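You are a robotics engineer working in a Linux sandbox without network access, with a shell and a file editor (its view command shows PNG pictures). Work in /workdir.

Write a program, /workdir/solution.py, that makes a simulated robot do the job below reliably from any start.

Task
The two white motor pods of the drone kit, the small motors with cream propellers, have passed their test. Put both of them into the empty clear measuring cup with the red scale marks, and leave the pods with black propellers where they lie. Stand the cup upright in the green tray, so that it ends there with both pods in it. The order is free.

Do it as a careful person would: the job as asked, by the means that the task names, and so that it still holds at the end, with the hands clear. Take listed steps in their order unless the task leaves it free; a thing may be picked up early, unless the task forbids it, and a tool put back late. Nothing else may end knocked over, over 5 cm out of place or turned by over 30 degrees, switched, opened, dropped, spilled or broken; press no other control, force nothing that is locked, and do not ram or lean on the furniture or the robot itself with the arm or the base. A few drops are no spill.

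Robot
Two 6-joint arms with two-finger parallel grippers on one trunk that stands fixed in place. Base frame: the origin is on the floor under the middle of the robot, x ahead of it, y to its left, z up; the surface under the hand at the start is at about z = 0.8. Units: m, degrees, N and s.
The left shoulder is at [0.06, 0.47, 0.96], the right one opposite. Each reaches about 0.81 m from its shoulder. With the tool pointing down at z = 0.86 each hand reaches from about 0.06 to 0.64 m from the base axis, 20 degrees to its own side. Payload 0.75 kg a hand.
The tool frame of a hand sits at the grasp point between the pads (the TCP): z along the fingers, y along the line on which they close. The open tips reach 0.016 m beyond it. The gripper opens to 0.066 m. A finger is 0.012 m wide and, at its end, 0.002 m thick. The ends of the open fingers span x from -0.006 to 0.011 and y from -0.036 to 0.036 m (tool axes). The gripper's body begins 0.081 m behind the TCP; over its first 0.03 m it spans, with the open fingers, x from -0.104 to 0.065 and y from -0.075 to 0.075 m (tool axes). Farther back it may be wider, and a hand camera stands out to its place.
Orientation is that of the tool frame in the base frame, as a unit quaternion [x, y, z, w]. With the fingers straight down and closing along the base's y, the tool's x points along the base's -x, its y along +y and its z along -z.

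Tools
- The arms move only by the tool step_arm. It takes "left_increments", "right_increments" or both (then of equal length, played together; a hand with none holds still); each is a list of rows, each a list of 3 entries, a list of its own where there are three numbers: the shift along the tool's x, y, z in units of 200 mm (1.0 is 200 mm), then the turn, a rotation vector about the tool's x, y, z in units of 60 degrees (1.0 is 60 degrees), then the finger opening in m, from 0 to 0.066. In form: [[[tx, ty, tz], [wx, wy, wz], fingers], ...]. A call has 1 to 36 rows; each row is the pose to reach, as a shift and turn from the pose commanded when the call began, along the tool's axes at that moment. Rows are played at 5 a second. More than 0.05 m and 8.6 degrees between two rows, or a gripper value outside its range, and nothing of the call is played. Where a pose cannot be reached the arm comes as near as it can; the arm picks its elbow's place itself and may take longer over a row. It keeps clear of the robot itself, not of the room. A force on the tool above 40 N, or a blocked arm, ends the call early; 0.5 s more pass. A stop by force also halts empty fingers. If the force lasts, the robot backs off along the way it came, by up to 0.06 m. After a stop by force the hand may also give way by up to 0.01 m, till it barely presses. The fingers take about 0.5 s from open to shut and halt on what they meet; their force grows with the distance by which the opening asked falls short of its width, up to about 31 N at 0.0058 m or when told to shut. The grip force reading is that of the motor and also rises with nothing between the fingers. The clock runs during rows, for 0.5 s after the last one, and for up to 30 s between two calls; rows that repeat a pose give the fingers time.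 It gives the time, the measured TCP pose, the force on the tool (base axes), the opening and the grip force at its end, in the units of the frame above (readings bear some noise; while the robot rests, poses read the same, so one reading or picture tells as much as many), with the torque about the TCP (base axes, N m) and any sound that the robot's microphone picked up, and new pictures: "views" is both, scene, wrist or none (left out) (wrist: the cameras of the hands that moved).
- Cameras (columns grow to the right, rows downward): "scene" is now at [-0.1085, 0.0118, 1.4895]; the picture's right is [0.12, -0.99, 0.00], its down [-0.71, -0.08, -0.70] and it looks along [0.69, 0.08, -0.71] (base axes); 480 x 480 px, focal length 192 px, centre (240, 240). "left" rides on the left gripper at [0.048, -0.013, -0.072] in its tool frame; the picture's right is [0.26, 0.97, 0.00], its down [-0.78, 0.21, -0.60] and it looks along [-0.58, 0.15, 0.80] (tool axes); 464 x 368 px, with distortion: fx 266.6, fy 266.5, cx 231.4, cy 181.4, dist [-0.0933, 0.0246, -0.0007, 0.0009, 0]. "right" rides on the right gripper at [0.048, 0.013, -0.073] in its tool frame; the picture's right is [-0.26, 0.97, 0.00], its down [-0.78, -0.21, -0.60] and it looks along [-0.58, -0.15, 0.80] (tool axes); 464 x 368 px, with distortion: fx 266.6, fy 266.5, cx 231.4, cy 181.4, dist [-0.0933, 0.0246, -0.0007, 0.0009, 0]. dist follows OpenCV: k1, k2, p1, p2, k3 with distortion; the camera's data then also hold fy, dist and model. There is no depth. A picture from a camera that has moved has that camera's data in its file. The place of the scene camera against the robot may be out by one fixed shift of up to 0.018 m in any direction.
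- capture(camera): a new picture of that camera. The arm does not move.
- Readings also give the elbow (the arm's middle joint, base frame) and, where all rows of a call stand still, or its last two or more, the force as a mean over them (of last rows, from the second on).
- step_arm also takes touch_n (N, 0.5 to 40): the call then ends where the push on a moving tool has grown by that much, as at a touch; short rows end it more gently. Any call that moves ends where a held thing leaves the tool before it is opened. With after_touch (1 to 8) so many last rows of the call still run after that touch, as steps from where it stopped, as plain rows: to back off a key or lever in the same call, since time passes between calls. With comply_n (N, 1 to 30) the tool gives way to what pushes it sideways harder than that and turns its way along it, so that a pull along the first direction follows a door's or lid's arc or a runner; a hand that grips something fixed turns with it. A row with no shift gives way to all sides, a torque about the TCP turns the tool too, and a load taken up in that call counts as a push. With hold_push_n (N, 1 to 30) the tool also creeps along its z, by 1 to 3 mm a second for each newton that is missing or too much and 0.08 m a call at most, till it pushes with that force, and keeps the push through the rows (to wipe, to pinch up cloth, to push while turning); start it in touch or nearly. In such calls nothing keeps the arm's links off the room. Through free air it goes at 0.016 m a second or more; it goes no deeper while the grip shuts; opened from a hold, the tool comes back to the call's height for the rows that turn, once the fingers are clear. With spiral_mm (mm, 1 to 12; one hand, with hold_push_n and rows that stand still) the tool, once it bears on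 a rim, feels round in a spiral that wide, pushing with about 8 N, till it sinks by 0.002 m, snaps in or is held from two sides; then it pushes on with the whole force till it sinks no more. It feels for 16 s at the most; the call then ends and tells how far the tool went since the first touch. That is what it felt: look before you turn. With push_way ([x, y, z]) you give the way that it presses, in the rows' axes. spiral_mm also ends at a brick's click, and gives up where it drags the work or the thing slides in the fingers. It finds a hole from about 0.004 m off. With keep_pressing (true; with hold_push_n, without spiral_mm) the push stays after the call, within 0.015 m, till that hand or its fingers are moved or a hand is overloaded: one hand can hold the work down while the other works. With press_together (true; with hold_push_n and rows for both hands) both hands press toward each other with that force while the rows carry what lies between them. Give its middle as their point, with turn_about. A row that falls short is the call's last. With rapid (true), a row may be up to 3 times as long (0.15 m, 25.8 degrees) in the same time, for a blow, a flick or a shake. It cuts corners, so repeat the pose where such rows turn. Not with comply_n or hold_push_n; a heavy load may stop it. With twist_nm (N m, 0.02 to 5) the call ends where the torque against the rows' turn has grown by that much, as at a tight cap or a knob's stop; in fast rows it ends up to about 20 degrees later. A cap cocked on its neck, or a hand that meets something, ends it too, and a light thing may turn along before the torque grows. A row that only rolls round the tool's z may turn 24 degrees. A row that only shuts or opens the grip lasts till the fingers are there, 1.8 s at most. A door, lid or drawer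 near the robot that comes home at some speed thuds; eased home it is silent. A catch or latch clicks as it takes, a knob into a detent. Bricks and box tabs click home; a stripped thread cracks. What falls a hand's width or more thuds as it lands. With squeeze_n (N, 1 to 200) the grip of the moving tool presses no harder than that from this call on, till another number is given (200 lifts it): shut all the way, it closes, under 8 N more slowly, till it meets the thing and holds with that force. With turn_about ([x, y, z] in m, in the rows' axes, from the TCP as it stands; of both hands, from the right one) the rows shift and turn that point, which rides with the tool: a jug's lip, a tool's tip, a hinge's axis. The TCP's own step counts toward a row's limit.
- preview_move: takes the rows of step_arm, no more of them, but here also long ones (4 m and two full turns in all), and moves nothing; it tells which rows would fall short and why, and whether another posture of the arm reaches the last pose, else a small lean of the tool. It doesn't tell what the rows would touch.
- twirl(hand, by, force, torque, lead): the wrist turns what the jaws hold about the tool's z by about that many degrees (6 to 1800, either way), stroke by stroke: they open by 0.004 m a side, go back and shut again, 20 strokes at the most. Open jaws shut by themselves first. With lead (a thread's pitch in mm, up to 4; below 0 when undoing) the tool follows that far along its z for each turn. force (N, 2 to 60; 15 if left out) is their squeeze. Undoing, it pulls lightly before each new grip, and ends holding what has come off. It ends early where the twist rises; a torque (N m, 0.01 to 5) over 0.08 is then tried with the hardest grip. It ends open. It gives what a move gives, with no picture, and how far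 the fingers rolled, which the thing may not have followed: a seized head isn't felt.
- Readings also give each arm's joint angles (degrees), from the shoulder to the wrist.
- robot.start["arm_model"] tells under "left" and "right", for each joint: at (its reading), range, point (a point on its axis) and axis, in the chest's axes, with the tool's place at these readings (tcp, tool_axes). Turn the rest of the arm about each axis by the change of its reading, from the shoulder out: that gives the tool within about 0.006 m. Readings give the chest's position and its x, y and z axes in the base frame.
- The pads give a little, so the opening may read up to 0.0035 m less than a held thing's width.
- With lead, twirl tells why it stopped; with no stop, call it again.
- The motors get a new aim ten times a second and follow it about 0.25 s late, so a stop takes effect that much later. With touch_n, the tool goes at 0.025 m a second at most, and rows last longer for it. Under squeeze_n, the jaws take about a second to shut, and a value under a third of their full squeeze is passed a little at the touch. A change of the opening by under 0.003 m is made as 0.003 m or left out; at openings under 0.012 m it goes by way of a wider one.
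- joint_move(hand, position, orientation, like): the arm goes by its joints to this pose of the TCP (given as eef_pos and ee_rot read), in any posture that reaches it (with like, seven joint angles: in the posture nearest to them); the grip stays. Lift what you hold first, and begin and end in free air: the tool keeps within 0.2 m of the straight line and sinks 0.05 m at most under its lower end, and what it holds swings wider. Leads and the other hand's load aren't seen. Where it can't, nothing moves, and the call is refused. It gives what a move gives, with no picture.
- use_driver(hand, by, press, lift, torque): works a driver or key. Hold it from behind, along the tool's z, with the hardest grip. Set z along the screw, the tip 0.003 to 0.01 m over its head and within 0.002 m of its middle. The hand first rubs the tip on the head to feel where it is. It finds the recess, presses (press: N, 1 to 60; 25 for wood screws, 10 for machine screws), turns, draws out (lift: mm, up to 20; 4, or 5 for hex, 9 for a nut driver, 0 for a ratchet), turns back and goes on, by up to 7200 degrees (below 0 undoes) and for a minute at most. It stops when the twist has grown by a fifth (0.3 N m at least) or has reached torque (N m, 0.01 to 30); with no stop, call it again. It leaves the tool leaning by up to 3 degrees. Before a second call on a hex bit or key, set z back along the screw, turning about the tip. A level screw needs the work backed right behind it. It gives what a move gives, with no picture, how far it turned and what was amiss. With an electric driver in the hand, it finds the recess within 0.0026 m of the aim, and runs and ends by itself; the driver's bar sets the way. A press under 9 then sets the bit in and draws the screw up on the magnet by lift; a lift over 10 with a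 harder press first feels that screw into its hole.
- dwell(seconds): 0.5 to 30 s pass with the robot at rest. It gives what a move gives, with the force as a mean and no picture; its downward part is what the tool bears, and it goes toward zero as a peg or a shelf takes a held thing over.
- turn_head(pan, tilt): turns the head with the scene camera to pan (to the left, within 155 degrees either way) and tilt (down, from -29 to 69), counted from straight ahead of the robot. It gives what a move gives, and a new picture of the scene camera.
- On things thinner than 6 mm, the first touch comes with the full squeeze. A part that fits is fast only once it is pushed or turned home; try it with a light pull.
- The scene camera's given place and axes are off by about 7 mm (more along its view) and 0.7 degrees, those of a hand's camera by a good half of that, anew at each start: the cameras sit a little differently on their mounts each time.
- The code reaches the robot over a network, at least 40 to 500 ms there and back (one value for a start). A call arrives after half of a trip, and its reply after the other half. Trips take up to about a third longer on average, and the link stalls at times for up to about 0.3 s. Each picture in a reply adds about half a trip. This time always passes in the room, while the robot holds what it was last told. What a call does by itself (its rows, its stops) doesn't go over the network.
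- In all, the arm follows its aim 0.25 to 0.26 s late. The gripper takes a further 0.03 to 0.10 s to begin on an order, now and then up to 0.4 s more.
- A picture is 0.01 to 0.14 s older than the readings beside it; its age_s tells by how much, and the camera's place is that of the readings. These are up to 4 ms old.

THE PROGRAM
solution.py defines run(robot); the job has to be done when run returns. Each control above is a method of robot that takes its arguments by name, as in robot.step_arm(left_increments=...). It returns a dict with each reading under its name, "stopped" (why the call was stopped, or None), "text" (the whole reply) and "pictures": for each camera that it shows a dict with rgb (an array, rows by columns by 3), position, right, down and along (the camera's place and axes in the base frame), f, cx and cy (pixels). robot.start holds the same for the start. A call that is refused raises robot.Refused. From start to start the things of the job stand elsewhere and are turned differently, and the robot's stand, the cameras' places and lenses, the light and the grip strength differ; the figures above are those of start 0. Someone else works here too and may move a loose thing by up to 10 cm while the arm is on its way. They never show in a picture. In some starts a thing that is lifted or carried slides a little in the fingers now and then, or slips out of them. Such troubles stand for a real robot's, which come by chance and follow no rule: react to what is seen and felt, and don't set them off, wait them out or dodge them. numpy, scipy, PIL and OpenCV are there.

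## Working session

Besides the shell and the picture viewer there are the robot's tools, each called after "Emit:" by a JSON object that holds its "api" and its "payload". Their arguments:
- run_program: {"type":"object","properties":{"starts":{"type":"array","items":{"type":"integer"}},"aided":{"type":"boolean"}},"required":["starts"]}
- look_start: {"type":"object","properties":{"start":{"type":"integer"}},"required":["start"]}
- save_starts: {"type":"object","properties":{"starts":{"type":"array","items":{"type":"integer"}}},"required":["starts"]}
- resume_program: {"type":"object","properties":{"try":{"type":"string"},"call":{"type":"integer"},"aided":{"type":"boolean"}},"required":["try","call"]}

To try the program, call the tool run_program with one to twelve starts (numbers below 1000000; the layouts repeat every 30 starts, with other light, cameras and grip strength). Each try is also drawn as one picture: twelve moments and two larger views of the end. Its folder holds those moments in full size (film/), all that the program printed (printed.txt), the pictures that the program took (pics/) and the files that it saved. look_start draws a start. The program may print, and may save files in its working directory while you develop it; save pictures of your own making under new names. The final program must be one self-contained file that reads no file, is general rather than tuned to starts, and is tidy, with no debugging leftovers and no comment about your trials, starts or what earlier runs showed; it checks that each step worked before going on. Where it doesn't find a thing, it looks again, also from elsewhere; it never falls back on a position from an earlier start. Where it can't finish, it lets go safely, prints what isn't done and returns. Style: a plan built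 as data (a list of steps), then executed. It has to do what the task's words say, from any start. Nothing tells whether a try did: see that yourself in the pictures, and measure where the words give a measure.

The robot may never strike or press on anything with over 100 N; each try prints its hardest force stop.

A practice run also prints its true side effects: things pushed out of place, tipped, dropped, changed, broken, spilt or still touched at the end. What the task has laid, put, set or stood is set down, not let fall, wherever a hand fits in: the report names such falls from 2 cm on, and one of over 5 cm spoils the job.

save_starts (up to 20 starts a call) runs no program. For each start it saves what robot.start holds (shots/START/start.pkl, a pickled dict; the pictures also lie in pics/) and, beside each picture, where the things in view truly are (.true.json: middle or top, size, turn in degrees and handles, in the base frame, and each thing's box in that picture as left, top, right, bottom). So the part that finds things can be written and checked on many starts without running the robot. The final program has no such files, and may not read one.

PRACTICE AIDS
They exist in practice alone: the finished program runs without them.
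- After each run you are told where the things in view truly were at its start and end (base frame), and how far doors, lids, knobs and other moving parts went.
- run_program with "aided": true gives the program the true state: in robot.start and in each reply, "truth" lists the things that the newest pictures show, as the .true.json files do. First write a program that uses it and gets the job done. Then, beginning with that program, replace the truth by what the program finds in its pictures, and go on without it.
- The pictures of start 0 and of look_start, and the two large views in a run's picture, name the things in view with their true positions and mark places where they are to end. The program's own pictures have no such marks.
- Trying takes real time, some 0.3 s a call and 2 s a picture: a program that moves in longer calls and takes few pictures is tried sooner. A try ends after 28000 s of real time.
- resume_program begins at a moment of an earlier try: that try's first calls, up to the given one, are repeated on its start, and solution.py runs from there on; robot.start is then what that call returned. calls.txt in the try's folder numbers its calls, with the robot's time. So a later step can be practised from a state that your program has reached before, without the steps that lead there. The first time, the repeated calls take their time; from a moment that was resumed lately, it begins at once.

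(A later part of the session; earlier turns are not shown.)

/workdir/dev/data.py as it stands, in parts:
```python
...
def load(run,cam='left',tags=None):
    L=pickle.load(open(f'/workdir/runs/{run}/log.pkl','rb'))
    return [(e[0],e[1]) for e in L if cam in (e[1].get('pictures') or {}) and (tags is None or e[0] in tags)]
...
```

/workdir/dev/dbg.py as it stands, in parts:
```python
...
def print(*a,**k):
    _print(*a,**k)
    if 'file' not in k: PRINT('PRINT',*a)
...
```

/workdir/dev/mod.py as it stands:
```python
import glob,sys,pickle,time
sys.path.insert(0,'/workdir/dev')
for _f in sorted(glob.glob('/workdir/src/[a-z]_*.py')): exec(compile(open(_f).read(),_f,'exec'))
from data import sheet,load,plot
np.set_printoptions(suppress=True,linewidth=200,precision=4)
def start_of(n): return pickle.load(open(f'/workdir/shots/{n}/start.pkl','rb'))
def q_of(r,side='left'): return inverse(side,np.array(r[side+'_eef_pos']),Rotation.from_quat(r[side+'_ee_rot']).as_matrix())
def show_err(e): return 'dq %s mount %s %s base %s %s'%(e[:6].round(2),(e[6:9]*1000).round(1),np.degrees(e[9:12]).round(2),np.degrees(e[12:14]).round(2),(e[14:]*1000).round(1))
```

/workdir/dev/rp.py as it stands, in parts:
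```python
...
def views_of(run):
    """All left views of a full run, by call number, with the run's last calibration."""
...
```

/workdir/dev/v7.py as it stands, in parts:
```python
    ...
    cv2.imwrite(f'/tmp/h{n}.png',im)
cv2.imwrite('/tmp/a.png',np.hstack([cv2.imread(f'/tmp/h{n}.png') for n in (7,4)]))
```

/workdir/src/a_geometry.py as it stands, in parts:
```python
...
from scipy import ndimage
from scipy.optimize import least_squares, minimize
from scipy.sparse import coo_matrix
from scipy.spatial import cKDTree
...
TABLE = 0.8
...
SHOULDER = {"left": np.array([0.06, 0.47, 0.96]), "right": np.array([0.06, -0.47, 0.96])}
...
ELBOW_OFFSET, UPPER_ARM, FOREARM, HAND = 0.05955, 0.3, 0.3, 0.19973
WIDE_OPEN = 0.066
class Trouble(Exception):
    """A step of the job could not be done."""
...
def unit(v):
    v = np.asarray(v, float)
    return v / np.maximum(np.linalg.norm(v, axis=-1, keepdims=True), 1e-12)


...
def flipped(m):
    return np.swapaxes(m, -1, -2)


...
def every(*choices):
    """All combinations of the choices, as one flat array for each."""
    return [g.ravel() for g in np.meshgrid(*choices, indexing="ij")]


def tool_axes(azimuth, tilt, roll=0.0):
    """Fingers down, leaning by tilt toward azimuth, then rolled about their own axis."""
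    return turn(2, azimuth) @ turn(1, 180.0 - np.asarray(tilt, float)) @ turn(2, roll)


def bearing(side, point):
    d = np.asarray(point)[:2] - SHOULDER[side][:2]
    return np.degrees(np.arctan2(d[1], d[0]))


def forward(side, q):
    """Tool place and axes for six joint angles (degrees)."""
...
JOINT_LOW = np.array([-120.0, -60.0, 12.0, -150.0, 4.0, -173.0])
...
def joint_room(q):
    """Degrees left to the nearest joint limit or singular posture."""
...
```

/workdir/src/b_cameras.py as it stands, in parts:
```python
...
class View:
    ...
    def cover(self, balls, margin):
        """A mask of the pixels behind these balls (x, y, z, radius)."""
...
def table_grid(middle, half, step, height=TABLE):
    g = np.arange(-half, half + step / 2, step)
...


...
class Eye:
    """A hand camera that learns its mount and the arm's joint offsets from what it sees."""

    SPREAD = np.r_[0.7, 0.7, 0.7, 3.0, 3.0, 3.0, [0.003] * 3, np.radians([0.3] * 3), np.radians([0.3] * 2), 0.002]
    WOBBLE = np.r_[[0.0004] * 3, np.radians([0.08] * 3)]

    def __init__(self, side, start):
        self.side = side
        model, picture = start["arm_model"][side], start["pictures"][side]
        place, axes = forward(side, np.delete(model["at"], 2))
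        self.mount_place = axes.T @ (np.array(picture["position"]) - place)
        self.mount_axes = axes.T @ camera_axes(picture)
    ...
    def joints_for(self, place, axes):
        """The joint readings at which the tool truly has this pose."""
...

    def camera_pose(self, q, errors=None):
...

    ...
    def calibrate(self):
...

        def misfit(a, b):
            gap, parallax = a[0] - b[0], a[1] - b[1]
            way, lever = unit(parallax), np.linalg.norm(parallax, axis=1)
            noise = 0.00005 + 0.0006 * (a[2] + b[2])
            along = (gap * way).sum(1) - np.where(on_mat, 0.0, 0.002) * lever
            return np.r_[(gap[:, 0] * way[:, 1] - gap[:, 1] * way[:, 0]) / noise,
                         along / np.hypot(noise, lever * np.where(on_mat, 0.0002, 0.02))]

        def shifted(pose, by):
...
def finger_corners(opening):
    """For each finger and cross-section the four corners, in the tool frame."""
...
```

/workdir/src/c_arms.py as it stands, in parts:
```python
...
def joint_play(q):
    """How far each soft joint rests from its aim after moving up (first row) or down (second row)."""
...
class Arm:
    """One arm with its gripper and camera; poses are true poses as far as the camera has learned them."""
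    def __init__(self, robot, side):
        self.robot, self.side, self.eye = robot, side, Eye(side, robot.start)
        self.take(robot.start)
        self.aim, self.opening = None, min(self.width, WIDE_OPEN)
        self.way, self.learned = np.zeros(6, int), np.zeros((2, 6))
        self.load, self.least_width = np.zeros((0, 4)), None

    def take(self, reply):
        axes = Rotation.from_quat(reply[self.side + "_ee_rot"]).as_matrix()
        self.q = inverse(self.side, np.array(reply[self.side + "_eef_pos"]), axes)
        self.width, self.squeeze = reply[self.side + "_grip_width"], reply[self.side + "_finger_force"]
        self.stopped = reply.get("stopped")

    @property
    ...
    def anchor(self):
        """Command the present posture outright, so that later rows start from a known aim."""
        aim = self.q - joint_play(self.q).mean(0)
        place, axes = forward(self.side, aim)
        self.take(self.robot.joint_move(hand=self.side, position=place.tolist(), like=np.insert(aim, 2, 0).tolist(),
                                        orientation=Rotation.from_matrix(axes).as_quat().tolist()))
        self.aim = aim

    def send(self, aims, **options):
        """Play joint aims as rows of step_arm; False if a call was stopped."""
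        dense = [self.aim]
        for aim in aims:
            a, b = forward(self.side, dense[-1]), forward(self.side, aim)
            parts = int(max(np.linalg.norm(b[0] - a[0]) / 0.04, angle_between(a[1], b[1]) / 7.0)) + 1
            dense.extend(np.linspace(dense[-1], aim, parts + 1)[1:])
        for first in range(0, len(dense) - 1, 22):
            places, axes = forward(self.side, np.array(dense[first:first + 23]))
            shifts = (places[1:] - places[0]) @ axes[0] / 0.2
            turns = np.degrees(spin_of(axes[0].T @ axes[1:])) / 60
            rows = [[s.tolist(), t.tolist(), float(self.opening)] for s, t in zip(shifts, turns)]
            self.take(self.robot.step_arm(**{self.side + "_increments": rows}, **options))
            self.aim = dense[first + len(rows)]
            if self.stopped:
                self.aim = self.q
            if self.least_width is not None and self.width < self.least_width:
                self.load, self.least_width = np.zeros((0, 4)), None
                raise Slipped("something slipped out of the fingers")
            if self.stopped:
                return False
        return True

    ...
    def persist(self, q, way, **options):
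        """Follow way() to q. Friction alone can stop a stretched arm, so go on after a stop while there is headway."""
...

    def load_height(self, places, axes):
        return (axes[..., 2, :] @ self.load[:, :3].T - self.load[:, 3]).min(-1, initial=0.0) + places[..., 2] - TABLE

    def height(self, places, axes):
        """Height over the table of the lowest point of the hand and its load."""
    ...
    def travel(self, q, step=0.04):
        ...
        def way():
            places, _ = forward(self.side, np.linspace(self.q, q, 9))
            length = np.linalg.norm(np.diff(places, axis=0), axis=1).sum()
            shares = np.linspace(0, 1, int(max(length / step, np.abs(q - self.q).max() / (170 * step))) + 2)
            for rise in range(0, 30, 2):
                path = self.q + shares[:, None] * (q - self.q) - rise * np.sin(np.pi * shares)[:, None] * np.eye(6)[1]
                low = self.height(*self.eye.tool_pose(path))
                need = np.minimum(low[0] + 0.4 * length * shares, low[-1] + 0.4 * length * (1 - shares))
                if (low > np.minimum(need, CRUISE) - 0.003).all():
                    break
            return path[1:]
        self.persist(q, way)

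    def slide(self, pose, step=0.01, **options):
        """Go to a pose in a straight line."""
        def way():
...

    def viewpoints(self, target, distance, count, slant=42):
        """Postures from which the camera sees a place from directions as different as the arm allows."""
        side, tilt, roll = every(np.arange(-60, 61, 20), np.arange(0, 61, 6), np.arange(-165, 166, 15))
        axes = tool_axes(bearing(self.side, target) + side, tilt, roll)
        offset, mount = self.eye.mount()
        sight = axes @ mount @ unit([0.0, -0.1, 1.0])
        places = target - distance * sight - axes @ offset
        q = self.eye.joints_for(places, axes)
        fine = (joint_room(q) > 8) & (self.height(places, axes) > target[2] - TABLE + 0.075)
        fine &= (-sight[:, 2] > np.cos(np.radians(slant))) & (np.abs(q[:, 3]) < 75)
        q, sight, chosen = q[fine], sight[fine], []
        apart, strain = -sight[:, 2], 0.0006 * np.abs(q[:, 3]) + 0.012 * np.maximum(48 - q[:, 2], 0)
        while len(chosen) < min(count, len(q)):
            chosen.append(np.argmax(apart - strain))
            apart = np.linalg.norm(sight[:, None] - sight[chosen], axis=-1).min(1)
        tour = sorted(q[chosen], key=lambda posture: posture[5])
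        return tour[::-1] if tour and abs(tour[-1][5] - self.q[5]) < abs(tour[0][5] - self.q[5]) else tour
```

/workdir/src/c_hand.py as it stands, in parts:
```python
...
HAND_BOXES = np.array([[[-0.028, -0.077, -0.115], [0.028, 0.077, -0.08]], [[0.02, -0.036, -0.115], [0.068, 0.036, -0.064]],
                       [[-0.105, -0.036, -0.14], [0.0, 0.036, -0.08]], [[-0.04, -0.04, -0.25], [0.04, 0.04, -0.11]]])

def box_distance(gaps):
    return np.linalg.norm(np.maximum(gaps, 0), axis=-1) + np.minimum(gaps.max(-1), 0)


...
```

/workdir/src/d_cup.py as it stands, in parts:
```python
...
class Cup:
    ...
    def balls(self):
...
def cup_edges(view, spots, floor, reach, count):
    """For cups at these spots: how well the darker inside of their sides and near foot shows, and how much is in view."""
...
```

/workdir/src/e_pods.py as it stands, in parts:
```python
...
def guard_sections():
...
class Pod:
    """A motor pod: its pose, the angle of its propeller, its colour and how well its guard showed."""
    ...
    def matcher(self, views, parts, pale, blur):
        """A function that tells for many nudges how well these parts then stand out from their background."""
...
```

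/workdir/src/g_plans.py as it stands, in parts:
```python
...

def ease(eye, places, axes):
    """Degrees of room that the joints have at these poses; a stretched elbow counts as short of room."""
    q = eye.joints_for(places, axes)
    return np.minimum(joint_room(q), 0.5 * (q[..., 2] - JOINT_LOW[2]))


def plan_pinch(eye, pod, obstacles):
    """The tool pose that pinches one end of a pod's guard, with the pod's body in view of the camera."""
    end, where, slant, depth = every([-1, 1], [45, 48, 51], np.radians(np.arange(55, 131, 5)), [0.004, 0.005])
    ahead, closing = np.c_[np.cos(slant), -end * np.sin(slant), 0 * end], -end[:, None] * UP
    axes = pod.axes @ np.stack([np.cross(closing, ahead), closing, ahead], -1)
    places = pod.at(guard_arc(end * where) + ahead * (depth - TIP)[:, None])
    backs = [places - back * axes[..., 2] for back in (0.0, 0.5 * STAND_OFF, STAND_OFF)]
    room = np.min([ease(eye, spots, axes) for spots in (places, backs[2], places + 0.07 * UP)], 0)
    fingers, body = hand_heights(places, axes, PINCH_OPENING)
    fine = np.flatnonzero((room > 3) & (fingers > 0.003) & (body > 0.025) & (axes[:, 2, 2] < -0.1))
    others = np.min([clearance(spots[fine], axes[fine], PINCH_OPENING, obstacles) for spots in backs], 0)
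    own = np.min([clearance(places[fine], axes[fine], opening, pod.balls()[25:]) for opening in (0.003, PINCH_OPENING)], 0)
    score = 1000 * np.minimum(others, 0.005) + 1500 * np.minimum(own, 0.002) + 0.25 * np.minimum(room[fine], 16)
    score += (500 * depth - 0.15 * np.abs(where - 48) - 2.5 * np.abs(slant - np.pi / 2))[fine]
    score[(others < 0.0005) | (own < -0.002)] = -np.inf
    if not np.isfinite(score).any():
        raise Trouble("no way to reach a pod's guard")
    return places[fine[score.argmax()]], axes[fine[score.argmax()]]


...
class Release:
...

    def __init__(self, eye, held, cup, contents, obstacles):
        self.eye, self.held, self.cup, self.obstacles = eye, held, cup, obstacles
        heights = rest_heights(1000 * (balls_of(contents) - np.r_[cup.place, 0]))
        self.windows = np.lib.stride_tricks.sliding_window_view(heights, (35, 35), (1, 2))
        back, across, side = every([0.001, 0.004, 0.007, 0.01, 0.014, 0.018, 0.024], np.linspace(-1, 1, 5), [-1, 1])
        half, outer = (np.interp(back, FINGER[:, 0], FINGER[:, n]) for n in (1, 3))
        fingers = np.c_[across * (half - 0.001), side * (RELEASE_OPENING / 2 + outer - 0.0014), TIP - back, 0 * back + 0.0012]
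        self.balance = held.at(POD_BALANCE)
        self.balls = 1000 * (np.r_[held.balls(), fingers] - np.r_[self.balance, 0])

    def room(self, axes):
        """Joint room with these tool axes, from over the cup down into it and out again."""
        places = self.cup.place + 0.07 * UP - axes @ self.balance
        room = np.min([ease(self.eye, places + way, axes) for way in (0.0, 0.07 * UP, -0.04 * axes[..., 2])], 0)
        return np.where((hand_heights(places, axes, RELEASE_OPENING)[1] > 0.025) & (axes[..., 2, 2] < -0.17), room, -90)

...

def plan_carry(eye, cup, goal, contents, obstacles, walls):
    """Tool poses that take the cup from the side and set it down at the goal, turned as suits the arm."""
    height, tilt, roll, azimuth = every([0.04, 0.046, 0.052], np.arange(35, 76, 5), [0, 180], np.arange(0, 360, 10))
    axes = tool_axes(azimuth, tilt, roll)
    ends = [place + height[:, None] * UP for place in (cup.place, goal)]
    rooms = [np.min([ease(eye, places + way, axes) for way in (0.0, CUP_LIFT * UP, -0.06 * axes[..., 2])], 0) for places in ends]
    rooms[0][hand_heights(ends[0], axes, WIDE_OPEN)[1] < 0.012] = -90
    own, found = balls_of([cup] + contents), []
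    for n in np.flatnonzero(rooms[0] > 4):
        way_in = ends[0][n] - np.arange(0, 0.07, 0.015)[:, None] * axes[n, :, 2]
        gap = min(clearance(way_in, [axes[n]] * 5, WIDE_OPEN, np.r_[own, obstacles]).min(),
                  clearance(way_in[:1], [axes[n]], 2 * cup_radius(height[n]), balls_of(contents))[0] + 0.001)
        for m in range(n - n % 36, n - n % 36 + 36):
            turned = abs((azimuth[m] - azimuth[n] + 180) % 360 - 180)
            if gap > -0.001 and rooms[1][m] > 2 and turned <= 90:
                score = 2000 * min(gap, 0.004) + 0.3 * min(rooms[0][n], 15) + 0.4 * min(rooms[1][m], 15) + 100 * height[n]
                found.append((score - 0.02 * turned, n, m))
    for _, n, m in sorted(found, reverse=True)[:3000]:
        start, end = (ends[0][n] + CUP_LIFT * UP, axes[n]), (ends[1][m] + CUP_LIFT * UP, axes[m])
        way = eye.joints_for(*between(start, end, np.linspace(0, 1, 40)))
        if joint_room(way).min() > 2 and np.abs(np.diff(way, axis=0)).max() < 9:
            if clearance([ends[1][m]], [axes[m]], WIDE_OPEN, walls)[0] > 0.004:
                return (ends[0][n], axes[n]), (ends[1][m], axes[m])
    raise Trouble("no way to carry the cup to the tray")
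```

Emit:
{"api": "run_program", "payload": {"starts": [7]}}

```text
start 7: the program ran to its end; ended at 134 s after 406 calls; force stops 0; side effects: none; picture: runs/017_start7/film.png
truly, at the start (base frame, m): white clockwise motor pod middle [0.654, 0.169, 0.82], turned 2.0 degrees; measuring cup middle [0.353, 0.25, 0.84], turned 4.0 degrees; white clockwise motor pod middle [0.578, 0.102, 0.816], turned -63.0 degrees; green pass tray top [0.356, -0.114, 0.803], turned 18.0 degrees; pass tray middle [0.356, -0.114, 0.811], turned 18.0 degrees; arm card middle [0.497, 0.234, 0.804], turned 177.0 degrees; guide cover middle [0.56, 0.24, 0.803], turned to -0.0 degrees (shut 0.0, open 178.0); build guide middle [0.56, 0.24, 0.802], turned -86.0 degrees; micro plug middle [0.478, 0.106, 0.802], turned -93.0 degrees; parts list middle [0.565, 0.239, 0.8], its own corners [[0.487, 0.287, 0.8], [0.494, 0.18, 0.8], [0.644, 0.19, 0.8], [0.636, 0.298, 0.8]], 100% lying open; zip bag middle [0.508, 0.118, 0.803], its own corners [[0.462, 0.15, 0.804], [0.458, 0.092, 0.805], [0.552, 0.086, 0.802], [0.556, 0.144, 0.805]], 100% lying open; charging lead middle [0.507, 0.12, 0.801]; arm card middle [0.591, 0.231, 0.806], turned 180.0 degrees; arm card middle [0.597, 0.242, 0.804], turned -180.0 degrees; black anticlockwise motor pod middle [0.589, 0.166, 0.821], turned 87.0 degrees; propeller middle [0.586, 0.123, 0.821], turned to 0.0 degrees (shut 0.0, open 360.0)
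truly, at the end (base frame, m): white clockwise motor pod middle [0.654, 0.169, 0.82], turned 2.0 degrees; measuring cup middle [0.353, 0.25, 0.84], turned 4.0 degrees; green pass tray top [0.356, -0.114, 0.803], turned 18.0 degrees; charger start key middle [0.603, -0.436, 0.833], slid to -0.0 (shut 0.0, open 0.002); charger mode slider middle [0.602, -0.366, 0.838], slid to 0.0 (shut 0.0, open 0.032); micro plug middle [0.478, 0.106, 0.802], turned -93.0 degrees; arm card middle [0.497, 0.234, 0.804], turned 177.0 degrees; zip bag middle [0.508, 0.118, 0.803], its own corners [[0.462, 0.15, 0.804], [0.458, 0.092, 0.805], [0.552, 0.086, 0.802], [0.556, 0.144, 0.805]], 100% lying open; charging lead middle [0.507, 0.12, 0.801]; flight cell middle [0.518, -0.458, 0.804], turned 19.0 degrees; flight cell middle [0.51, -0.402, 0.804], turned 6.0 degrees; cell charger middle [0.64, -0.4, 0.817], turned -90.0 degrees; flight cell middle [0.51, -0.514, 0.804], turned 32.0 degrees; guide cover middle [0.56, 0.24, 0.803], turned to -0.0 degrees (shut 0.0, open 178.0); build guide middle [0.56, 0.24, 0.802], turned -86.0 degrees; parts list middle [0.565, 0.239, 0.8], its own corners [[0.487, 0.287, 0.8], [0.494, 0.18, 0.8], [0.644, 0.19, 0.8], [0.636, 0.298, 0.8]], 100% lying open
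truly, parts that move: guide cover turns from 0 (shut) to 178 (open) degrees: -0 at the start, -0 to -0 on the way, -0 at the end; propeller turns from 0 (shut) to 360 (open) degrees: 0 at the start, 0 to 0 on the way, 0 at the end; throttle dial turns from 0 (shut) to 120 (open) degrees: 0 at the start, 0 to 0 on the way, 0 at the end; charger start key slides from 0 (shut) to 2 (open) mm: -0 at the start, -0 to -0 on the way, -0 at the end; charger mode slider slides from 0 (shut) to 32 (open) mm: 0 at the start, 0 to 0 on the way, 0 at the end
```

```bash
cd /workdir/dev; cat > t5.py <<'E'
from mod import *
import re,collections
O=pickle.load(open('../runs/017_start7/probe.pkl','rb'))
print(collections.Counter(re.sub(r'[\d.]+','#',t)[:200] for q,t,k in O).most_common(8)); print(O[0][2])
im=np.full((800,1000,3),255,np.uint8)
for q,t,k in O:
    p,a=forward('left',q); w=p-HAND*a[:,2]; bad='body' in t
    oth=('short' in t and not bad)
    cv2.circle(im,(int(800-(w[1]+.1)*1800),int(700-w[0]*3000)),4,(255,0,0) if bad else (0,0,255) if oth else (0,160,0),-1)
    cv2.putText(im,'%d'%round((w[2]-.8)*100),(int(805-(w[1]+.1)*1800),int(700-w[0]*3000)),0,.3,(0,0,0))
for x in np.arange(0,.21,.05): cv2.line(im,(0,int(700-x*3000)),(1000,int(700-x*3000)),(200,200,200)); cv2.putText(im,'x%.2f'%x,(900,int(700-x*3000)),0,.5,(0,0,0))
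for y in np.arange(-.1,.31,.05): cv2.line(im,(int(800-(y+.1)*1800),0),(int(800-(y+.1)*1800),800),(200,200,200)); cv2.putText(im,'y%.2f'%y,(int(800-(y+.1)*1800),790),0,.5,(0,0,0))
cv2.imwrite('/tmp/a.png',im[...,::-1])
E
python t5.py
```

```text
[('every row is in reach', 345), ("left hand would fall short: row # (row #: the arm would meet the robot's body; short by # m and # degrees; no clear posture reaches the last pose from here; it does with the tool turned by [-#, #, -#]", 14), ("left hand would fall short: row # (row #: the arm would meet the robot's body; short by # m and # degrees; no clear posture reaches the last pose from here)", 10), ("left hand would fall short: row # (row #: the arm would meet the robot's body; short by # m and # degrees; no clear posture reaches the last pose from here; it does with the tool turned by [#, #, -#] ", 10), ("left hand would fall short: row # (row #: the arm would meet the robot's body; short by # m and # degrees; no clear posture reaches the last pose from here; it does with the tool turned by [#, #, #] d", 9), ("left hand would fall short: row #, # (row #: the arm would meet the robot's body; short by # m and # degrees; no clear posture reaches the last pose from here; it does with the tool turned by [-#, #, ", 4), ("left hand would fall short: row # (row #: the arm would meet the robot's body; short by # m and # degrees; no clear posture reaches the last pose from here; it does with the tool turned by [-#, -#, -#", 3), ("left hand would fall short: row #, # (row #: the arm would meet the robot's body; short by # m and # degrees; no clear posture reaches the last pose from here; it does with the tool turned by [#, #, -", 2)]
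['stopped', 'text', 'every row is in reach', 'pictures']
```

View /tmp/a.png

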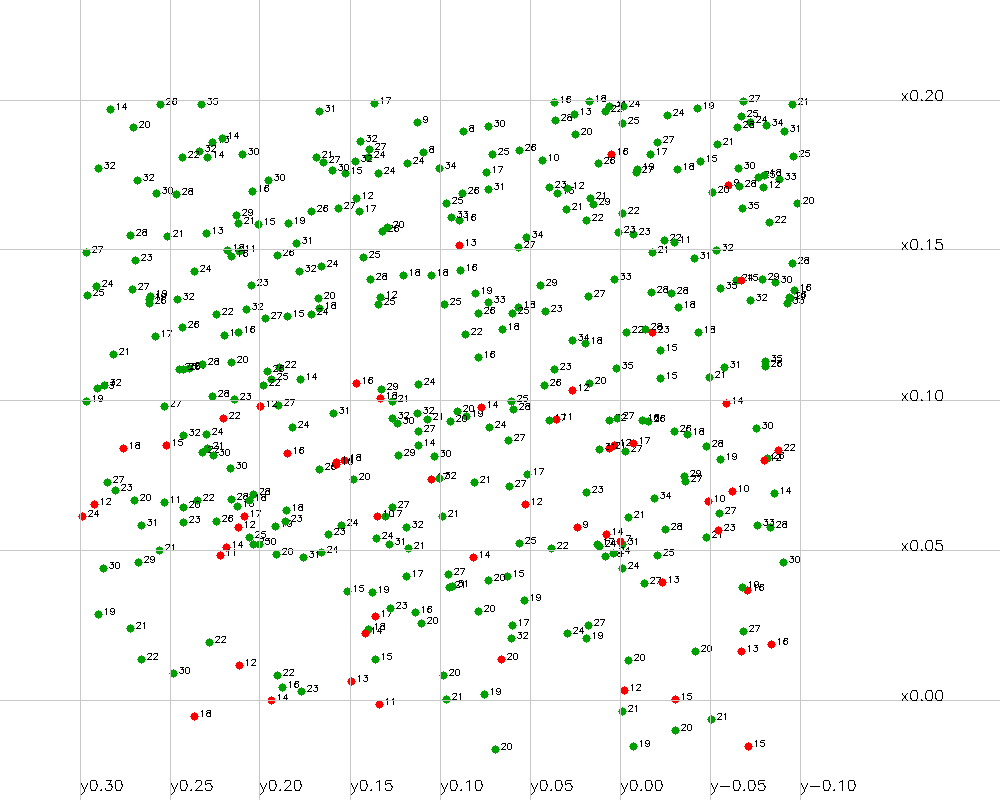

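```bash
cd /workdir/dev; cat > t6.py <<'E'
from mod import *
import re,collections
O=pickle.load(open('../runs/017_start7/probe.pkl','rb'))
Q=np.array([o[0] for o in O]); bad=np.array(['body' in o[1] for o in O])
P,A=forward('left',Q)
pts=[];part=[]
for k,(lo,hi) in enumerate(HAND_BOXES):
    g=np.transpose(every(*[np.linspace(a,b,4) for a,b in zip(lo,hi)])); pts.append(g); part+= [k]*len(g)
pts=np.concatenate(pts); part=np.array(part)
W=P[:,None]+pts@flipped(A)
res=[]
for x0 in np.arange(0.05,0.35,0.005):
  for z0 in np.arange(.76,.92,.0025):
    for m in (0,.02,.04):
      d=box_distance(np.stack([W[...,0]-x0,W[...,2]-z0],-1)).min(1)-m
      res.append((((d<0)!=bad).sum(),round(x0,3),round(z0,4),m))
print(sorted(res)[:12])
e,x0,z0,m=sorted(res)[0]
d=box_distance(np.stack([W[...,0]-x0,W[...,2]-z0],-1))
for i in np.argsort(d.min(1))[:110]:
    if bad[i] or d[i].min()<m+.01: print(int(bad[i]),round(d[i].min()-m,3),part[d[i].argmin()],W[i,d[i].argmin()].round(3),re.findall(r'short by ([\d.]+)',O[i][1]),Q[i].round())
print('far bad',[(round(d[i].min()-m,3),Q[i].round(),P[i].round(3)) for i in np.flatnonzero(bad&(d.min(1)>m+.02))])
E
python t6.py | cut -c1-600
```

```text
[(np.int64(20), np.float64(0.145), np.float64(0.8125), 0.02), (np.int64(20), np.float64(0.16), np.float64(0.785), 0.04), (np.int64(20), np.float64(0.165), np.float64(0.805), 0.02), (np.int64(20), np.float64(0.165), np.float64(0.8075), 0.02), (np.int64(20), np.float64(0.165), np.float64(0.83), 0), (np.int64(20), np.float64(0.165), np.float64(0.8325), 0), (np.int64(21), np.float64(0.125), np.float64(0.8), 0.04), (np.int64(21), np.float64(0.13), np.float64(0.795), 0.04), (np.int64(21), np.float64(0.13), np.float64(0.7975), 0.04), (np.int64(21), np.float64(0.135), np.float64(0.82), 0.02), (np.int6
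1 -0.049 2 [0.073 0.152 0.783] ['0.034'] [ 101.   24.  139. -102.   68.  -24.]
1 -0.047 2 [ 0.093 -0.039  0.785] ['0.014'] [ 97.  46.  87. -78.  83. -12.]
1 -0.047 0 [ 0.081 -0.112  0.786] ['0.071'] [  91.   52.   87. -137.   50.  107.]
1 -0.046 2 [ 0.107 -0.162  0.786] ['0.063'] [ 88.  58.  60. -90.  42. -29.]
1 -0.045 2 [0.082 0.116 0.787] ['0.051'] [  91.   25.  140. -129.   62.   35.]
1 -0.036 0 [ 0.123 -0.012  0.797] ['0.052'] [  90.   47.   95.  -96.   74. -137.]
1 -0.035 2 [0.126 0.061 0.797] ['0.017'] [ 84.  43.  96. -79.  76. -42.]
1 -0.033 0 [0.086 0.166 0.8  ] ['0.023'] [ 100.   32.  122.  -48.   90. -120.]
1 -0.032 0 [ 0.123 -0.055  0.8  ] ['0.051'] [  86.   42.   98. -142.   40.  -82.]
1 -0.032 2 [0.133 0.154 0.79 ] ['0.027'] [  87.   32.  128. -136.   64.  -53.]
1 -0.026 2 [0.134 0.23  0.807] ['0.013'] [ 88.  19. 156. -91.  73.  48.]
1 -0.025 0 [ 0.135 -0.12   0.808] ['0.053'] [  89.   55.   72. -105.   59. -105.]
1 -0.025 0 [0.133 0.158 0.808] ['0.022'] [ 90.  34. 123. -54.  95. 107.]
1 -0.024 2 [ 0.061 -0.038  0.808] ['0.032'] [ 98.  55.  62. -56. 112. -66.]
1 -0.023 0 [0.094 0.046 0.81 ] ['0.037'] [ 92.  48.  82. -30. 116.  94.]
1 -0.023 1 [ 0.142 -0.119  0.808] ['0.028'] [  89.   58.   67. -107.   56.  102.]
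1 -0.023 2 [0.132 0.293 0.81 ] ['0.004'] [ 93.  26. 142. -84.  83. -69.]
1 -0.02 2 [ 0.135 -0.122  0.812] ['0.037'] [  86.   52.   69. -105.   41.  -30.]
1 -0.02 2 [0.114 0.188 0.812] ['0.003'] [ 97.  26. 125. -56.  98. -42.]
1 -0.019 2 [0.146 0.167 0.811] ['0.004'] [ 86.  18. 135. -73.  69.   5.]
1 -0.018 1 [ 0.09  -0.135  0.815] ['0.017'] [ 95.  55.  65. -78.  61. 106.]
1 -0.016 2 [0.103 0.221 0.816] ['0.017'] [ 90.  13. 140. -90.  49. -29.]
1 -0.015 2 [0.144 0.109 0.817] ['0.016'] [ 85.  33. 110. -80.  79. -71.]
1 -0.015 2 [0.027 0.233 0.817] ['0.034'] [106.  10. 144. -46.  70.   2.]
1 -0.014 2 [0.089 0.112 0.819] ['0.004'] [ 91.  42.  92. -50. 108. -84.]
1 -0.014 0 [0.077 0.207 0.819] ['0.034'] [100.  27. 126. -39.  94. -87.]
1 -0.012 2 [ 0.069 -0.109  0.82 ] ['0.02'] [  97.   47.   78. -101.   61.  -24.]
1 -0.012 1 [0.064 0.114 0.821] ['0.007'] [ 102.   22.  135. -105.   60.  147.]
1 -0.011 2 [0.144 0.101 0.821] ['0.017'] [  82.   23.  126. -110.   54.   -1.]
0 -0.011 2 [0.142 0.151 0.822] [] [ 77.  22. 118. -33.  83. -52.]
1 -0.009 2 [0.153 0.18  0.82 ] ['0.03'] [  83.   14.  149. -142.   66.  -31.]
0 -0.009 2 [0.077 0.12  0.824] [] [ 95.  31. 106. -48. 100. -61.]
1 -0.008 1 [ 0.092 -0.012  0.825] ['0.006'] [ 93.  53.  65. -48.  98. 138.]
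1 -0.007 0 [0.138 0.227 0.825] ['0.01'] [ 92.  19. 142. -75.  75.  53.]
0 -0.007 2 [0.136 0.011 0.825] [] [ 86.  40.  85. -49.  94. -62.]
1 -0.006 0 [0.149 0.247 0.826] ['0.015'] [  82.   25.  137.  -73.   82. -106.]
1 -0.006 2 [0.153 0.015 0.824] ['0.005'] [ 87.  40.  87. -55.  98. -55.]
1 -0.005 2 [0.157 0.148 0.822] ['0.016'] [ 76.  35. 110. -61.  98. -59.]
1 -0.005 0 [0.141 0.09  0.828] ['0.007'] [  89.   38.  104.  -68.   97. -110.]
0 -0.004 2 [0.124 0.297 0.828] [] [ 77.  -2. 157. -82.  51. -51.]
0 -0.004 1 [0.141 0.241 0.829] [] [  88.   24.  148.  -93.   83. -154.]
0 -0.004 1 [0.126 0.107 0.829] [] [  94.   24.  128.  -88.   66. -169.]
1 -0.003 2 [ 0.148 -0.048  0.829] ['0.024'] [  82.   54.   64.  -74.   56. -104.]
1 -0.003 0 [0.128 0.08  0.83 ] ['0.004'] [  87.   24.  129. -127.   53.  -77.]
1 -0.002 0 [0.139 0.061 0.83 ] ['0.006'] [ 92.  32. 111. -81.  76.  44.]
0 -0.002 2 [0.147 0.091 0.831] [] [ 93.  33. 107. -46. 107.  17.]
1 -0.002 0 [ 0.162 -0.153  0.818] ['0.023'] [  78.   61.   62. -141.   30.  110.]
1 -0.001 1 [ 0.151 -0.046  0.83 ] ['0.013'] [ 87.  45.  90. -98.  60. 138.]
1 -0.001 2 [ 0.081 -0.008  0.831] ['0.011'] [ 94.  55.  58. -62. 114. -55.]
0 -0.001 2 [0.072 0.043 0.832] [] [  98.   25.  124. -124.   65.    1.]
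1 -0.0 0 [0.064 0.097 0.832] ['0.036'] [  95.   22.  124. -103.   39. -152.]
0 0.001 2 [0.151 0.083 0.832] [] [ 81.  30. 106. -74.  59. -82.]
1 0.001 2 [ 0.161 -0.079  0.826] ['0.025'] [  75.   42.   86. -109.   17.  -31.]
0 0.002 3 [0.124 0.107 0.834] [] [  71.   41.  111. -116.   70.   36.]
0 0.002 0 [0.167 0.276 0.817] [] [ 71.  27. 137. -55.  84.  76.]
1 0.003 0 [0.13  0.073 0.836] ['0.005'] [ 88.  26. 117. -83.  56.  37.]
0 0.003 2 [ 0.076 -0.114  0.836] [] [  87.   44.   77. -127.   14.  -12.]
0 0.004 0 [0.147 0.05  0.837] [] [  86.   33.  100.  -64.   67. -167.]
0 0.006 2 [0.15  0.257 0.838] [] [ 81.  23. 133. -86.  71. -88.]
0 0.007 3 [0.155 0.068 0.838] [] [  70.   40.  111.  -67.   92. -153.]
0 0.008 2 [0.121 0.089 0.841] [] [ 91.  37.  93. -56. 112. -67.]
0 0.009 2 [0.168 0.266 0.829] [] [ 71.   4. 148. -99.  45. -60.]
0 0.009 0 [0.158 0.18  0.838] [] [  76.   19.  141. -130.   56.  102.]
0 0.009 2 [0.116 0.051 0.841] [] [ 85.  23. 114. -77.  50. -57.]
1 0.009 0 [0.129 0.159 0.842] ['0.015'] [ 86.  18. 128. -85.  43.  45.]
0 0.01 0 [0.083 0.197 0.842] [] [ 101.   17.  134.  -76.   70. -115.]
1 0.011 1 [0.159 0.088 0.841] ['0.013'] [  83.   21.  123. -126.   25.   96.]
1 0.018 0 [0.096 0.217 0.851] ['0.006'] [  83.    3.  153. -133.   36.   68.]
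1 0.023 0 [0.034 0.083 0.855] ['0.035'] [  97.   27.  106.  -40.   76. -118.]
1 0.026 2 [0.078 0.242 0.859] ['0.011'] [  82.    2.  141.  -63.   29. -100.]
far bad [(np.float64(0.035), array([ 87.,  33.,  90., -32.,  25., 117.]), array([ 0.134, -0.105,  0.854])), (np.float64(0.041), array([ 88.,  51.,  55., -36.,  76.,  23.]), array([ 0.198, -0.086,  0.855])), (np.float64(0.065), array([ 90., -18., 154., -37.,  96.,  13.]), array([0.179, 0.43 , 0.95 ])), (np.float64(0.041), array([  90.,   43.,   69.,  -30.,   77., -113.]), array([ 0.153, -0.035,  0.854])), (np.float64(0.056), array([ 83.,  36.,  81., -24.,  43., -57.]), array([ 0.187, -0.083,  0.855])), (np.float64(0.026), array([  82.,    2.,  141.,  -63.,   29., -100.]), array([0.188, 0.16 , 0
```

```bash
cd /workdir/dev; cat > t6.py <<'E'
from mod import *
O=pickle.load(open('../runs/017_start7/probe.pkl','rb'))
Q=np.array([o[0] for o in O]); bad=np.array(['body' in o[1] for o in O])
P,A=forward('left',Q)
pts=np.concatenate([np.transpose(every(*box.T)) for box in HAND_BOXES]+[finger_corners(.066).reshape(-1,3)])
W=P[:,None]+pts@flipped(A)
res=[]
for x0 in np.arange(0.12,0.24,0.005):
  for z0 in np.arange(.78,.88,.005):
    for m in (0,.02,.03,.04,.05):
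      d=box_distance(np.stack([W[...,0]-x0,W[...,2]-z0],-1)).min(1)-m
      res.append((int(((d>0)&bad).sum()*8+((d<0)&~bad).sum()),int(((d>0)&bad).sum()),round(float(x0),3),round(float(z0),4),m))
print(sorted(res)[:12])
e,_,x0,z0,m=sorted(res)[0]
d=box_distance(np.stack([W[...,0]-x0,W[...,2]-z0],-1))
for i in np.argsort(d.min(1)):
    if bad[i] and d[i].min()>m-.015: print(round(d[i].min()-m,3),d[i].argmin()//8,W[i,d[i].argmin()].round(3),Q[i].round(),P[i].round(3))
p,a=forward('left',np.array([88.2,26.9,122.8,-107.8,54.2,151.4])); w=p+pts@a.T; print(box_distance(np.stack([w[...,0]-x0,w[...,2]-z0],-1)).min()-m)
E
python t6.py | cut -c1-600
```

```text
[(22, 1, 0.16, 0.795, 0.04), (23, 1, 0.155, 0.785, 0.05), (24, 1, 0.165, 0.805, 0.03), (24, 1, 0.17, 0.815, 0.02), (27, 1, 0.155, 0.81, 0.03), (27, 1, 0.16, 0.785, 0.05), (27, 1, 0.16, 0.82, 0.02), (28, 1, 0.165, 0.795, 0.04), (28, 1, 0.165, 0.82, 0.02), (29, 1, 0.15, 0.79, 0.05), (29, 1, 0.155, 0.8, 0.04), (29, 1, 0.16, 0.81, 0.03)]
-0.015 2 [0.182 0.113 0.807] [ 85.  33. 110. -80.  79. -71.] [0.289 0.099 0.891]
-0.015 2 [ 0.069 -0.109  0.82 ] [  97.   47.   78. -101.   61.  -24.] [ 0.159 -0.149  0.916]
-0.014 1 [0.064 0.114 0.821] [ 102.   22.  135. -105.   60.  147.] [0.147 0.08  0.865]
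-0.011 2 [0.153 0.015 0.824] [ 87.  40.  87. -55.  98. -55.] [0.242 0.09  0.896]
-0.01 1 [ 0.092 -0.012  0.825] [ 93.  53.  65. -48.  98. 138.] [0.186 0.008 0.852]
-0.01 0 [0.163 0.099 0.825] [  89.   38.  104.  -68.   97. -110.] [0.249 0.127 0.895]
-0.01 0 [0.138 0.227 0.825] [ 92.  19. 142. -75.  75.  53.] [0.238 0.243 0.877]
-0.01 1 [ 0.171 -0.082  0.823] [ 87.  45.  90. -98.  60. 138.] [ 0.26  -0.076  0.869]
-0.009 0 [0.149 0.247 0.826] [  82.   25.  137.  -73.   82. -106.] [0.279 0.27  0.876]
-0.009 6 [ 0.141 -0.058  0.826] [  90.   43.   69.  -30.   77. -113.] [ 0.153 -0.035  0.854]
-0.009 2 [ 0.189 -0.046  0.806] [  75.   42.   86. -109.   17.  -31.] [ 0.275 -0.139  0.858]
-0.007 4 [ 0.174 -0.062  0.824] [ 83.  36.  81. -24.  43. -57.] [ 0.187 -0.083  0.855]
-0.007 4 [ 0.178 -0.09   0.822] [ 88.  51.  55. -36.  76.  23.] [ 0.198 -0.086  0.855]
-0.006 2 [ 0.148 -0.048  0.829] [  82.   54.   64.  -74.   56. -104.] [ 0.308 -0.122  0.86 ]
-0.006 5 [0.15  0.092 0.829] [ 86.  18. 128. -85.  43.  45.] [0.22  0.09  0.851]
-0.006 4 [ 0.167 -0.012  0.829] [  83.   21.  123. -126.   25.   96.] [ 0.186 -0.006  0.862]
-0.005 0 [0.128 0.08  0.83 ] [  87.   24.  129. -127.   53.  -77.] [0.215 0.025 0.88 ]
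-0.005 0 [0.139 0.061 0.83 ] [ 92.  32. 111. -81.  76.  44.] [0.239 0.071 0.885]
-0.004 6 [0.165 0.139 0.83 ] [  82.    2.  141.  -63.   29. -100.] [0.188 0.16  0.854]
-0.004 2 [ 0.081 -0.008  0.831] [ 94.  55.  58. -62. 114. -55.] [0.187 0.014 0.916]
-0.002 5 [0.175 0.06  0.83 ] [ 88.  26. 117. -83.  56.  37.] [0.24  0.059 0.864]
-0.001 4 [0.177 0.151 0.83 ] [  83.    3.  153. -133.   36.   68.] [0.186 0.149 0.868]
0.062 2 [0.129 0.314 0.897] [ 90. -18. 154. -37.  96.  13.] [0.179 0.43  0.95 ]
-0.007020203867506854
```

```bash
cd /workdir/dev; cat > r10.py <<'E'
from rp import *
rng=np.random.default_rng(0)
def mkpod(d): p=Pod(d['place'],d['axes'],d['blade'],d['white']); return p
def local(view,place):
    spots=table_grid(place,0.004,0.0005)[...,:2].reshape(-1,2)
    e,s=cup_edges(view,spots,place[2],0.0,24); r=e/np.maximum(s,0.2); return r.max(),s[r.argmax()]
def podlocal(view,pods,off):
    out=[]
    for p in pods:
        p=Pod(p.place+off,p.axes); m=p.matcher([view],guard_sections(),False,1.5)
        by=np.c_[np.transpose(every(*[np.arange(-3,3.1,.75)/1000]*3)),np.zeros((729,3))]
        out.append(m(by).max())
    return np.mean(out) if out else 0
for run in ['016_start0','016_start34','016_start41','016_start46']:
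    E,V=views_of(run); N=pickle.load(open(f'../runs/{run}/eye.pkl','rb'))['notes']; cup=None; contents=[]
    for n,v in N:
        if v[0]=='cup' and v[2]>.55: cup=v[1]
        if v[0]=='contents': contents=[mkpod(d) for d in v[1]]
        if v[0]=='held': held=mkpod(v[1])
        if v[0] in('side','before grasp'):
            view=V[n]
            if v[0]=='side': view.free&=1-view.cover(held.balls(),0.002)
            offs=[np.r_[rng.uniform(.015,.08)*unit(rng.normal(size=2)),0] for _ in range(60)]
            null=np.array([local(view,cup+o) for o in offs]); null=null[null[:,1]>.15,0]
            pn=[podlocal(view,contents,o) for o in offs[:20]]
            print(run,n,v[0],'true %.2f seen %.2f'%local(view,cup),'null',np.percentile(null,[50,75,90,100]).round(2),'| pods %.2f'%podlocal(view,contents,0),np.percentile(pn,[50,90,100]).round(2))
            if v[0]!='side': break
E
python r10.py
```

```text
016_start0 73 side true 0.92 seen 0.21 null [0.16 0.29 0.41 0.52] | pods 0.00 [0. 0. 0.]
016_start0 79 side true 0.96 seen 0.29 null [0.16 0.21 0.34 0.93] | pods 0.00 [0. 0. 0.]
016_start0 161 side true 0.97 seen 0.24 null [0.21 0.27 0.38 0.57] | pods 0.63 [0.02 0.08 0.19]
016_start0 169 side true 0.90 seen 0.38 null [0.2  0.27 0.39 0.65] | pods 0.23 [0.07 0.18 0.27]
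016_start0 199 before grasp true 0.59 seen 0.62 null [0.15 0.24 0.29 0.64] | pods 0.30 [0.04 0.09 0.14]
016_start34 70 side true 0.98 seen 0.21 null [0.16 0.22 0.7  0.98] | pods 0.00 [0. 0. 0.]
016_start34 77 side true 0.92 seen 0.39 null [0.13 0.2  0.44 0.93] | pods 0.00 [0. 0. 0.]
016_start34 115 side true 0.81 seen 0.17 null [0.18 0.4  0.5  0.68] | pods 0.47 [0.02 0.07 0.09]
016_start34 123 side true 0.97 seen 0.39 null [0.26 0.37 0.48 0.89] | pods 0.47 [0.06 0.13 0.2 ]
016_start34 154 before grasp true 0.74 seen 0.67 null [0.14 0.22 0.32 0.54] | pods 0.31 [0.02 0.15 0.24]
016_start41 118 side true 0.73 seen 0.15 null [0.2  0.39 0.7  0.97] | pods 0.00 [0. 0. 0.]
016_start41 123 side true 0.90 seen 0.33 null [0.16 0.32 0.47 0.86] | pods 0.00 [0. 0. 0.]
016_start41 157 side true 0.46 seen 0.10 null [0.36 0.54 0.69 0.84] | pods 0.77 [0.04 0.21 0.22]
016_start41 163 side true 0.91 seen 0.32 null [0.34 0.52 0.65 0.91] | pods 0.34 [0.11 0.22 0.28]
016_start41 199 before grasp true 0.50 seen 0.61 null [0.18 0.25 0.33 0.36] | pods 0.28 [0.07 0.17 0.17]
016_start46 68 side true 0.96 seen 0.24 null [0.14 0.22 0.27 0.78] | pods 0.00 [0. 0. 0.]
016_start46 76 side true 0.57 seen 0.33 null [0.14 0.27 0.34 0.97] | pods 0.00 [0. 0. 0.]
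016_start46 141 side true 0.29 seen 0.14 null [0.33 0.42 0.52 0.7 ] | pods 0.23 [0.03 0.07 0.08]
016_start46 148 side true 0.39 seen 0.35 null [0.31 0.43 0.53 0.58] | pods 0.33 [0.08 0.27 0.38]
016_start46 189 before grasp true 0.61 seen 0.72 null [0.18 0.24 0.38 0.54] | pods 0.44 [0.07 0.17 0.22]
```

```bash
cd /workdir/src; cp -r ../src /tmp/src_v1; python - <<'E'
import re
def sub(f,a,b,n=1):
    s=open(f).read(); assert s.count(a)>=1,(f,a); open(f,'w').write(s.replace(a,b) if n==0 else s.replace(a,b,n))
sub('a_geometry.py','from scipy.optimize import least_squares, minimize\n','')
# calibration
sub('b_cameras.py','np.r_[0.7, 0.7, 0.7, 3.0','np.r_[0.01, 0.7, 0.7, 3.0')
sub('b_cameras.py','''        def misfit(a, b):
            gap, parallax = a[0] - b[0], a[1] - b[1]
            way, lever = unit(parallax), np.linalg.norm(parallax, axis=1)
            noise = 0.00005 + 0.0006 * (a[2] + b[2])
            along = (gap * way).sum(1) - np.where(on_mat, 0.0, 0.002) * lever
            return np.r_[(gap[:, 0] * way[:, 1] - gap[:, 1] * way[:, 0]) / noise,
                         along / np.hypot(noise, lever * np.where(on_mat, 0.0002, 0.02))]
''','''        def misfit(a, b):
            gap, parallax = a[0] - b[0], a[1] - b[1]
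            way, lever = unit(parallax), np.linalg.norm(parallax, axis=1)
            noise = 0.00005 + 0.0006 * (a[2] + b[2])
            along = (gap * way).sum(1) - np.where(on_mat, 0.0, 0.002) * lever
            return np.r_[(gap[:, 0] * way[:, 1] - gap[:, 1] * way[:, 0]) / noise,
                         along / np.hypot(noise, lever * np.where(on_mat, 0.0002, 0.02))]
''')
# arms
sub('c_arms.py','''        self.load, self.least_width = np.zeros((0, 4)), None

    def take''','''        self.load, self.least_width = np.zeros((0, 4)), None
        self.barred, self.adrift = [], False

    def take''')
sub('c_arms.py','''        self.stopped = reply.get("stopped")
''','''        self.stopped, self.fell_short = reply.get("stopped"), "out of reach" in reply.get("text", "")
''')
sub('c_arms.py','''        self.aim = aim

    def send''','''        self.aim, self.adrift = aim, False

    def send''')
sub('c_arms.py','''False if a call was stopped."""''','''False if a call was stopped or fell short."""''')
sub('c_arms.py','''                self.aim = self.q
''','''                self.aim = self.q
            elif self.fell_short:
                self.aim, self.adrift = self.q - joint_play(self.q).mean(0), True
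                self.barred.append(self.q)
''')
sub('c_arms.py','''            if self.stopped:
                return False''','''            if self.stopped or self.fell_short:
                return False''')
sub('c_arms.py','''            return path[1:]
        self.persist(q, way)
''','''            return path[1:]
        if self.adrift:
            self.anchor()
        self.persist(q, way)
''')
sub('c_arms.py','''    def load_height(self''','''    def ease(self, places, axes):
        """Degrees of room that the joints have at these tool poses; a stretched elbow counts as short of room."""
        q = self.eye.joints_for(places, axes)
        room = np.minimum(joint_room(q), 0.5 * (q[..., 2] - JOINT_LOW[2]))
        for posture in self.barred:
            room = np.minimum(room, np.abs(q - posture).max(-1) - 6)
        return np.where(clear_of_robot(self.side, *forward(self.side, q)), room, -90)

    def load_height(self''')
s=open('c_arms.py').read(); i=s.index('    def viewpoints')
s=s[:i]+'''    def outlooks(self, target, distance, slant, through=(0.0, -0.1)):
        """Postures that show a place at this point of the picture, with their lines of sight and their drawbacks."""
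        side, tilt, roll, farther = every(np.arange(-60, 61, 20), np.arange(0, 73, 6), np.arange(-165, 166, 15), [0, 0.04, 0.08])
        axes = tool_axes(bearing(self.side, target) + side, tilt, roll)
        offset, mount = self.eye.mount()
        sight = axes @ mount @ unit([*through, 1.0])
        places = target - (distance + farther)[:, None] * sight - axes @ offset
        q, lean = self.eye.joints_for(places, axes), np.degrees(np.arccos(-sight[:, 2]))
        fine = (self.ease(places, axes) > 8) & (self.height(places, axes) > target[2] - TABLE + 0.075)
        fine &= (lean < 64) & (np.abs(q[:, 3]) < 75) & (q[:, 2] > 40)
        if not fine.any():
            raise Trouble("a place cannot be looked at")
        strain = 0.0006 * np.abs(q[:, 3]) + 0.02 * np.maximum(52 - q[:, 2], 0) + 0.022 * np.maximum(lean - slant, 0)
        return q[fine], sight[fine], (strain + 3 * farther)[fine]

    def tour(self, count, *view):
        """Some of the outlooks, with lines of sight as different as the arm allows, in a handy order."""
        q, sight, strain = self.outlooks(*view)
        chosen, apart = [], -sight[:, 2]
        while len(chosen) < count:
            chosen.append(np.argmax(apart - strain))
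            apart = np.linalg.norm(sight[:, None] - sight[chosen], axis=-1).min(1)
            apart = np.where(apart < 0.1, apart - 1, apart)
        tour = sorted(q[chosen], key=lambda posture: posture[5])
        return tour[::-1] if abs(tour[-1][5] - self.q[5]) < abs(tour[0][5] - self.q[5]) else tour
'''
open('c_arms.py','w').write(s)
open('c_hand.py','a').write('''

def clear_of_robot(side, place, axes):
    """Whether the hand keeps off the plate that the arms stand on, and off its own arm's foot."""
    corners = np.concatenate([np.transpose(every(*box.T)) for box in HAND_BOXES] + [finger_corners(WIDE_OPEN).reshape(-1, 3)])
    points = place[..., None, :] + corners @ flipped(axes)
    off_foot = np.linalg.norm((points - SHOULDER[side])[..., :2], axis=-1) > 0.15
    return ((box_distance(points[..., ::2] - STAND_EDGE) > 0.045) & off_foot).all(-1)
''')
sub('c_hand.py','''

def box_distance''','''STAND_EDGE = np.array([0.16, 0.795])


def box_distance''')
s=open('g_plans.py').read()
i=s.index('def ease('); j=s.index('def plan_pinch')
s=s[:i]+s[j:]
s=s.replace('ease(self.eye, ','self.arm.ease(').replace('ease(eye, ','arm.ease(').replace('plan_pinch(eye','plan_pinch(arm').replace('plan_carry(eye','plan_carry(arm').replace('way = eye.joints_for','way = arm.eye.joints_for')
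s=s.replace('def __init__(self, eye, held','def __init__(self, arm, held').replace('self.eye, self.held, self.cup, self.obstacles = eye,','self.arm, self.held, self.cup, self.obstacles = arm,')
open('g_plans.py','w').write(s)
E
cd ../dev; cat > r11.py <<'E'
from rp import *
class R: pass
r=R(); r.start=start_of(7); arm=Arm(r,'left')
for name,t,d,n,s in [('far tray',[.388,-.19,.85],.2,5,45),('tray',[.319,-.116,.85],.2,5,45),('pods',[.68,.09,.82],.21,6,50),('pods',[.62,.14,.82],.21,6,50),('cup',[.241,.231,.85],.2,5,45),('cup',[.227,.045,.85],.2,5,45),('cup',[.41,.01,.85],.2,5,45)]:
    t0=time.time(); T=np.array(arm.tour(n,np.array(t),d,s)); P,A=zip(*[arm.eye.camera_pose(q) for q in T]); v=np.array(P)-t
    print(name,t,'q3',T[:,2].round(),'dist',np.linalg.norm(v,axis=1).round(2),'slant',np.degrees(np.arccos(unit(v)[:,2])).round(),'az',np.degrees(np.arctan2(v[:,1],v[:,0])).round(),'%.2fs'%(time.time()-t0))
E
python r11.py
```

```text
far tray [0.388, -0.19, 0.85] q3 [54. 59. 57. 57. 59.] dist [0.2  0.24 0.24 0.24 0.24] slant [19. 43. 43. 25. 43.] az [140. 163. 110.  99.  70.] 0.07s
tray [0.319, -0.116, 0.85] q3 [54. 54. 59. 82. 56.] dist [0.2  0.2  0.24 0.24 0.24] slant [ 8. 21. 42. 47. 45.] az [-155.   27. -176.  131.   63.] 0.06s
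pods [0.68, 0.09, 0.82] q3 [64. 62. 55. 55. 60. 55.] dist [0.25 0.21 0.25 0.25 0.25 0.21] slant [45. 19. 48. 47. 51. 28.] az [  89.  172. -169.  166.  140.  118.] 0.06s
pods [0.62, 0.14, 0.82] q3 [53. 71. 60. 61. 70. 59.] dist [0.21 0.25 0.21 0.21 0.25 0.21] slant [ 8. 46. 43. 33. 51. 22.] az [-120. -145.  161.  124.  101.   77.] 0.06s
cup [0.241, 0.231, 0.85] q3 [133. 116. 129. 135. 117.] dist [0.2  0.2  0.2  0.2  0.24] slant [ 7. 34. 37. 37. 45.] az [ -73. -121.  180.  107.   36.] 0.06s
cup [0.227, 0.045, 0.85] q3 [111. 102. 101.  82.  67.] dist [0.2  0.2  0.2  0.24 0.2 ] slant [ 8. 37. 37. 45. 31.] az [-158.  144.   84.   21.  -34.] 0.06s
cup [0.41, 0.01, 0.85] q3 [76. 80. 57. 90. 54.] dist [0.2  0.24 0.2  0.24 0.2 ] slant [ 1. 45. 31. 45. 30.] az [-77. 178. 137.  96.  43.] 0.06s
```

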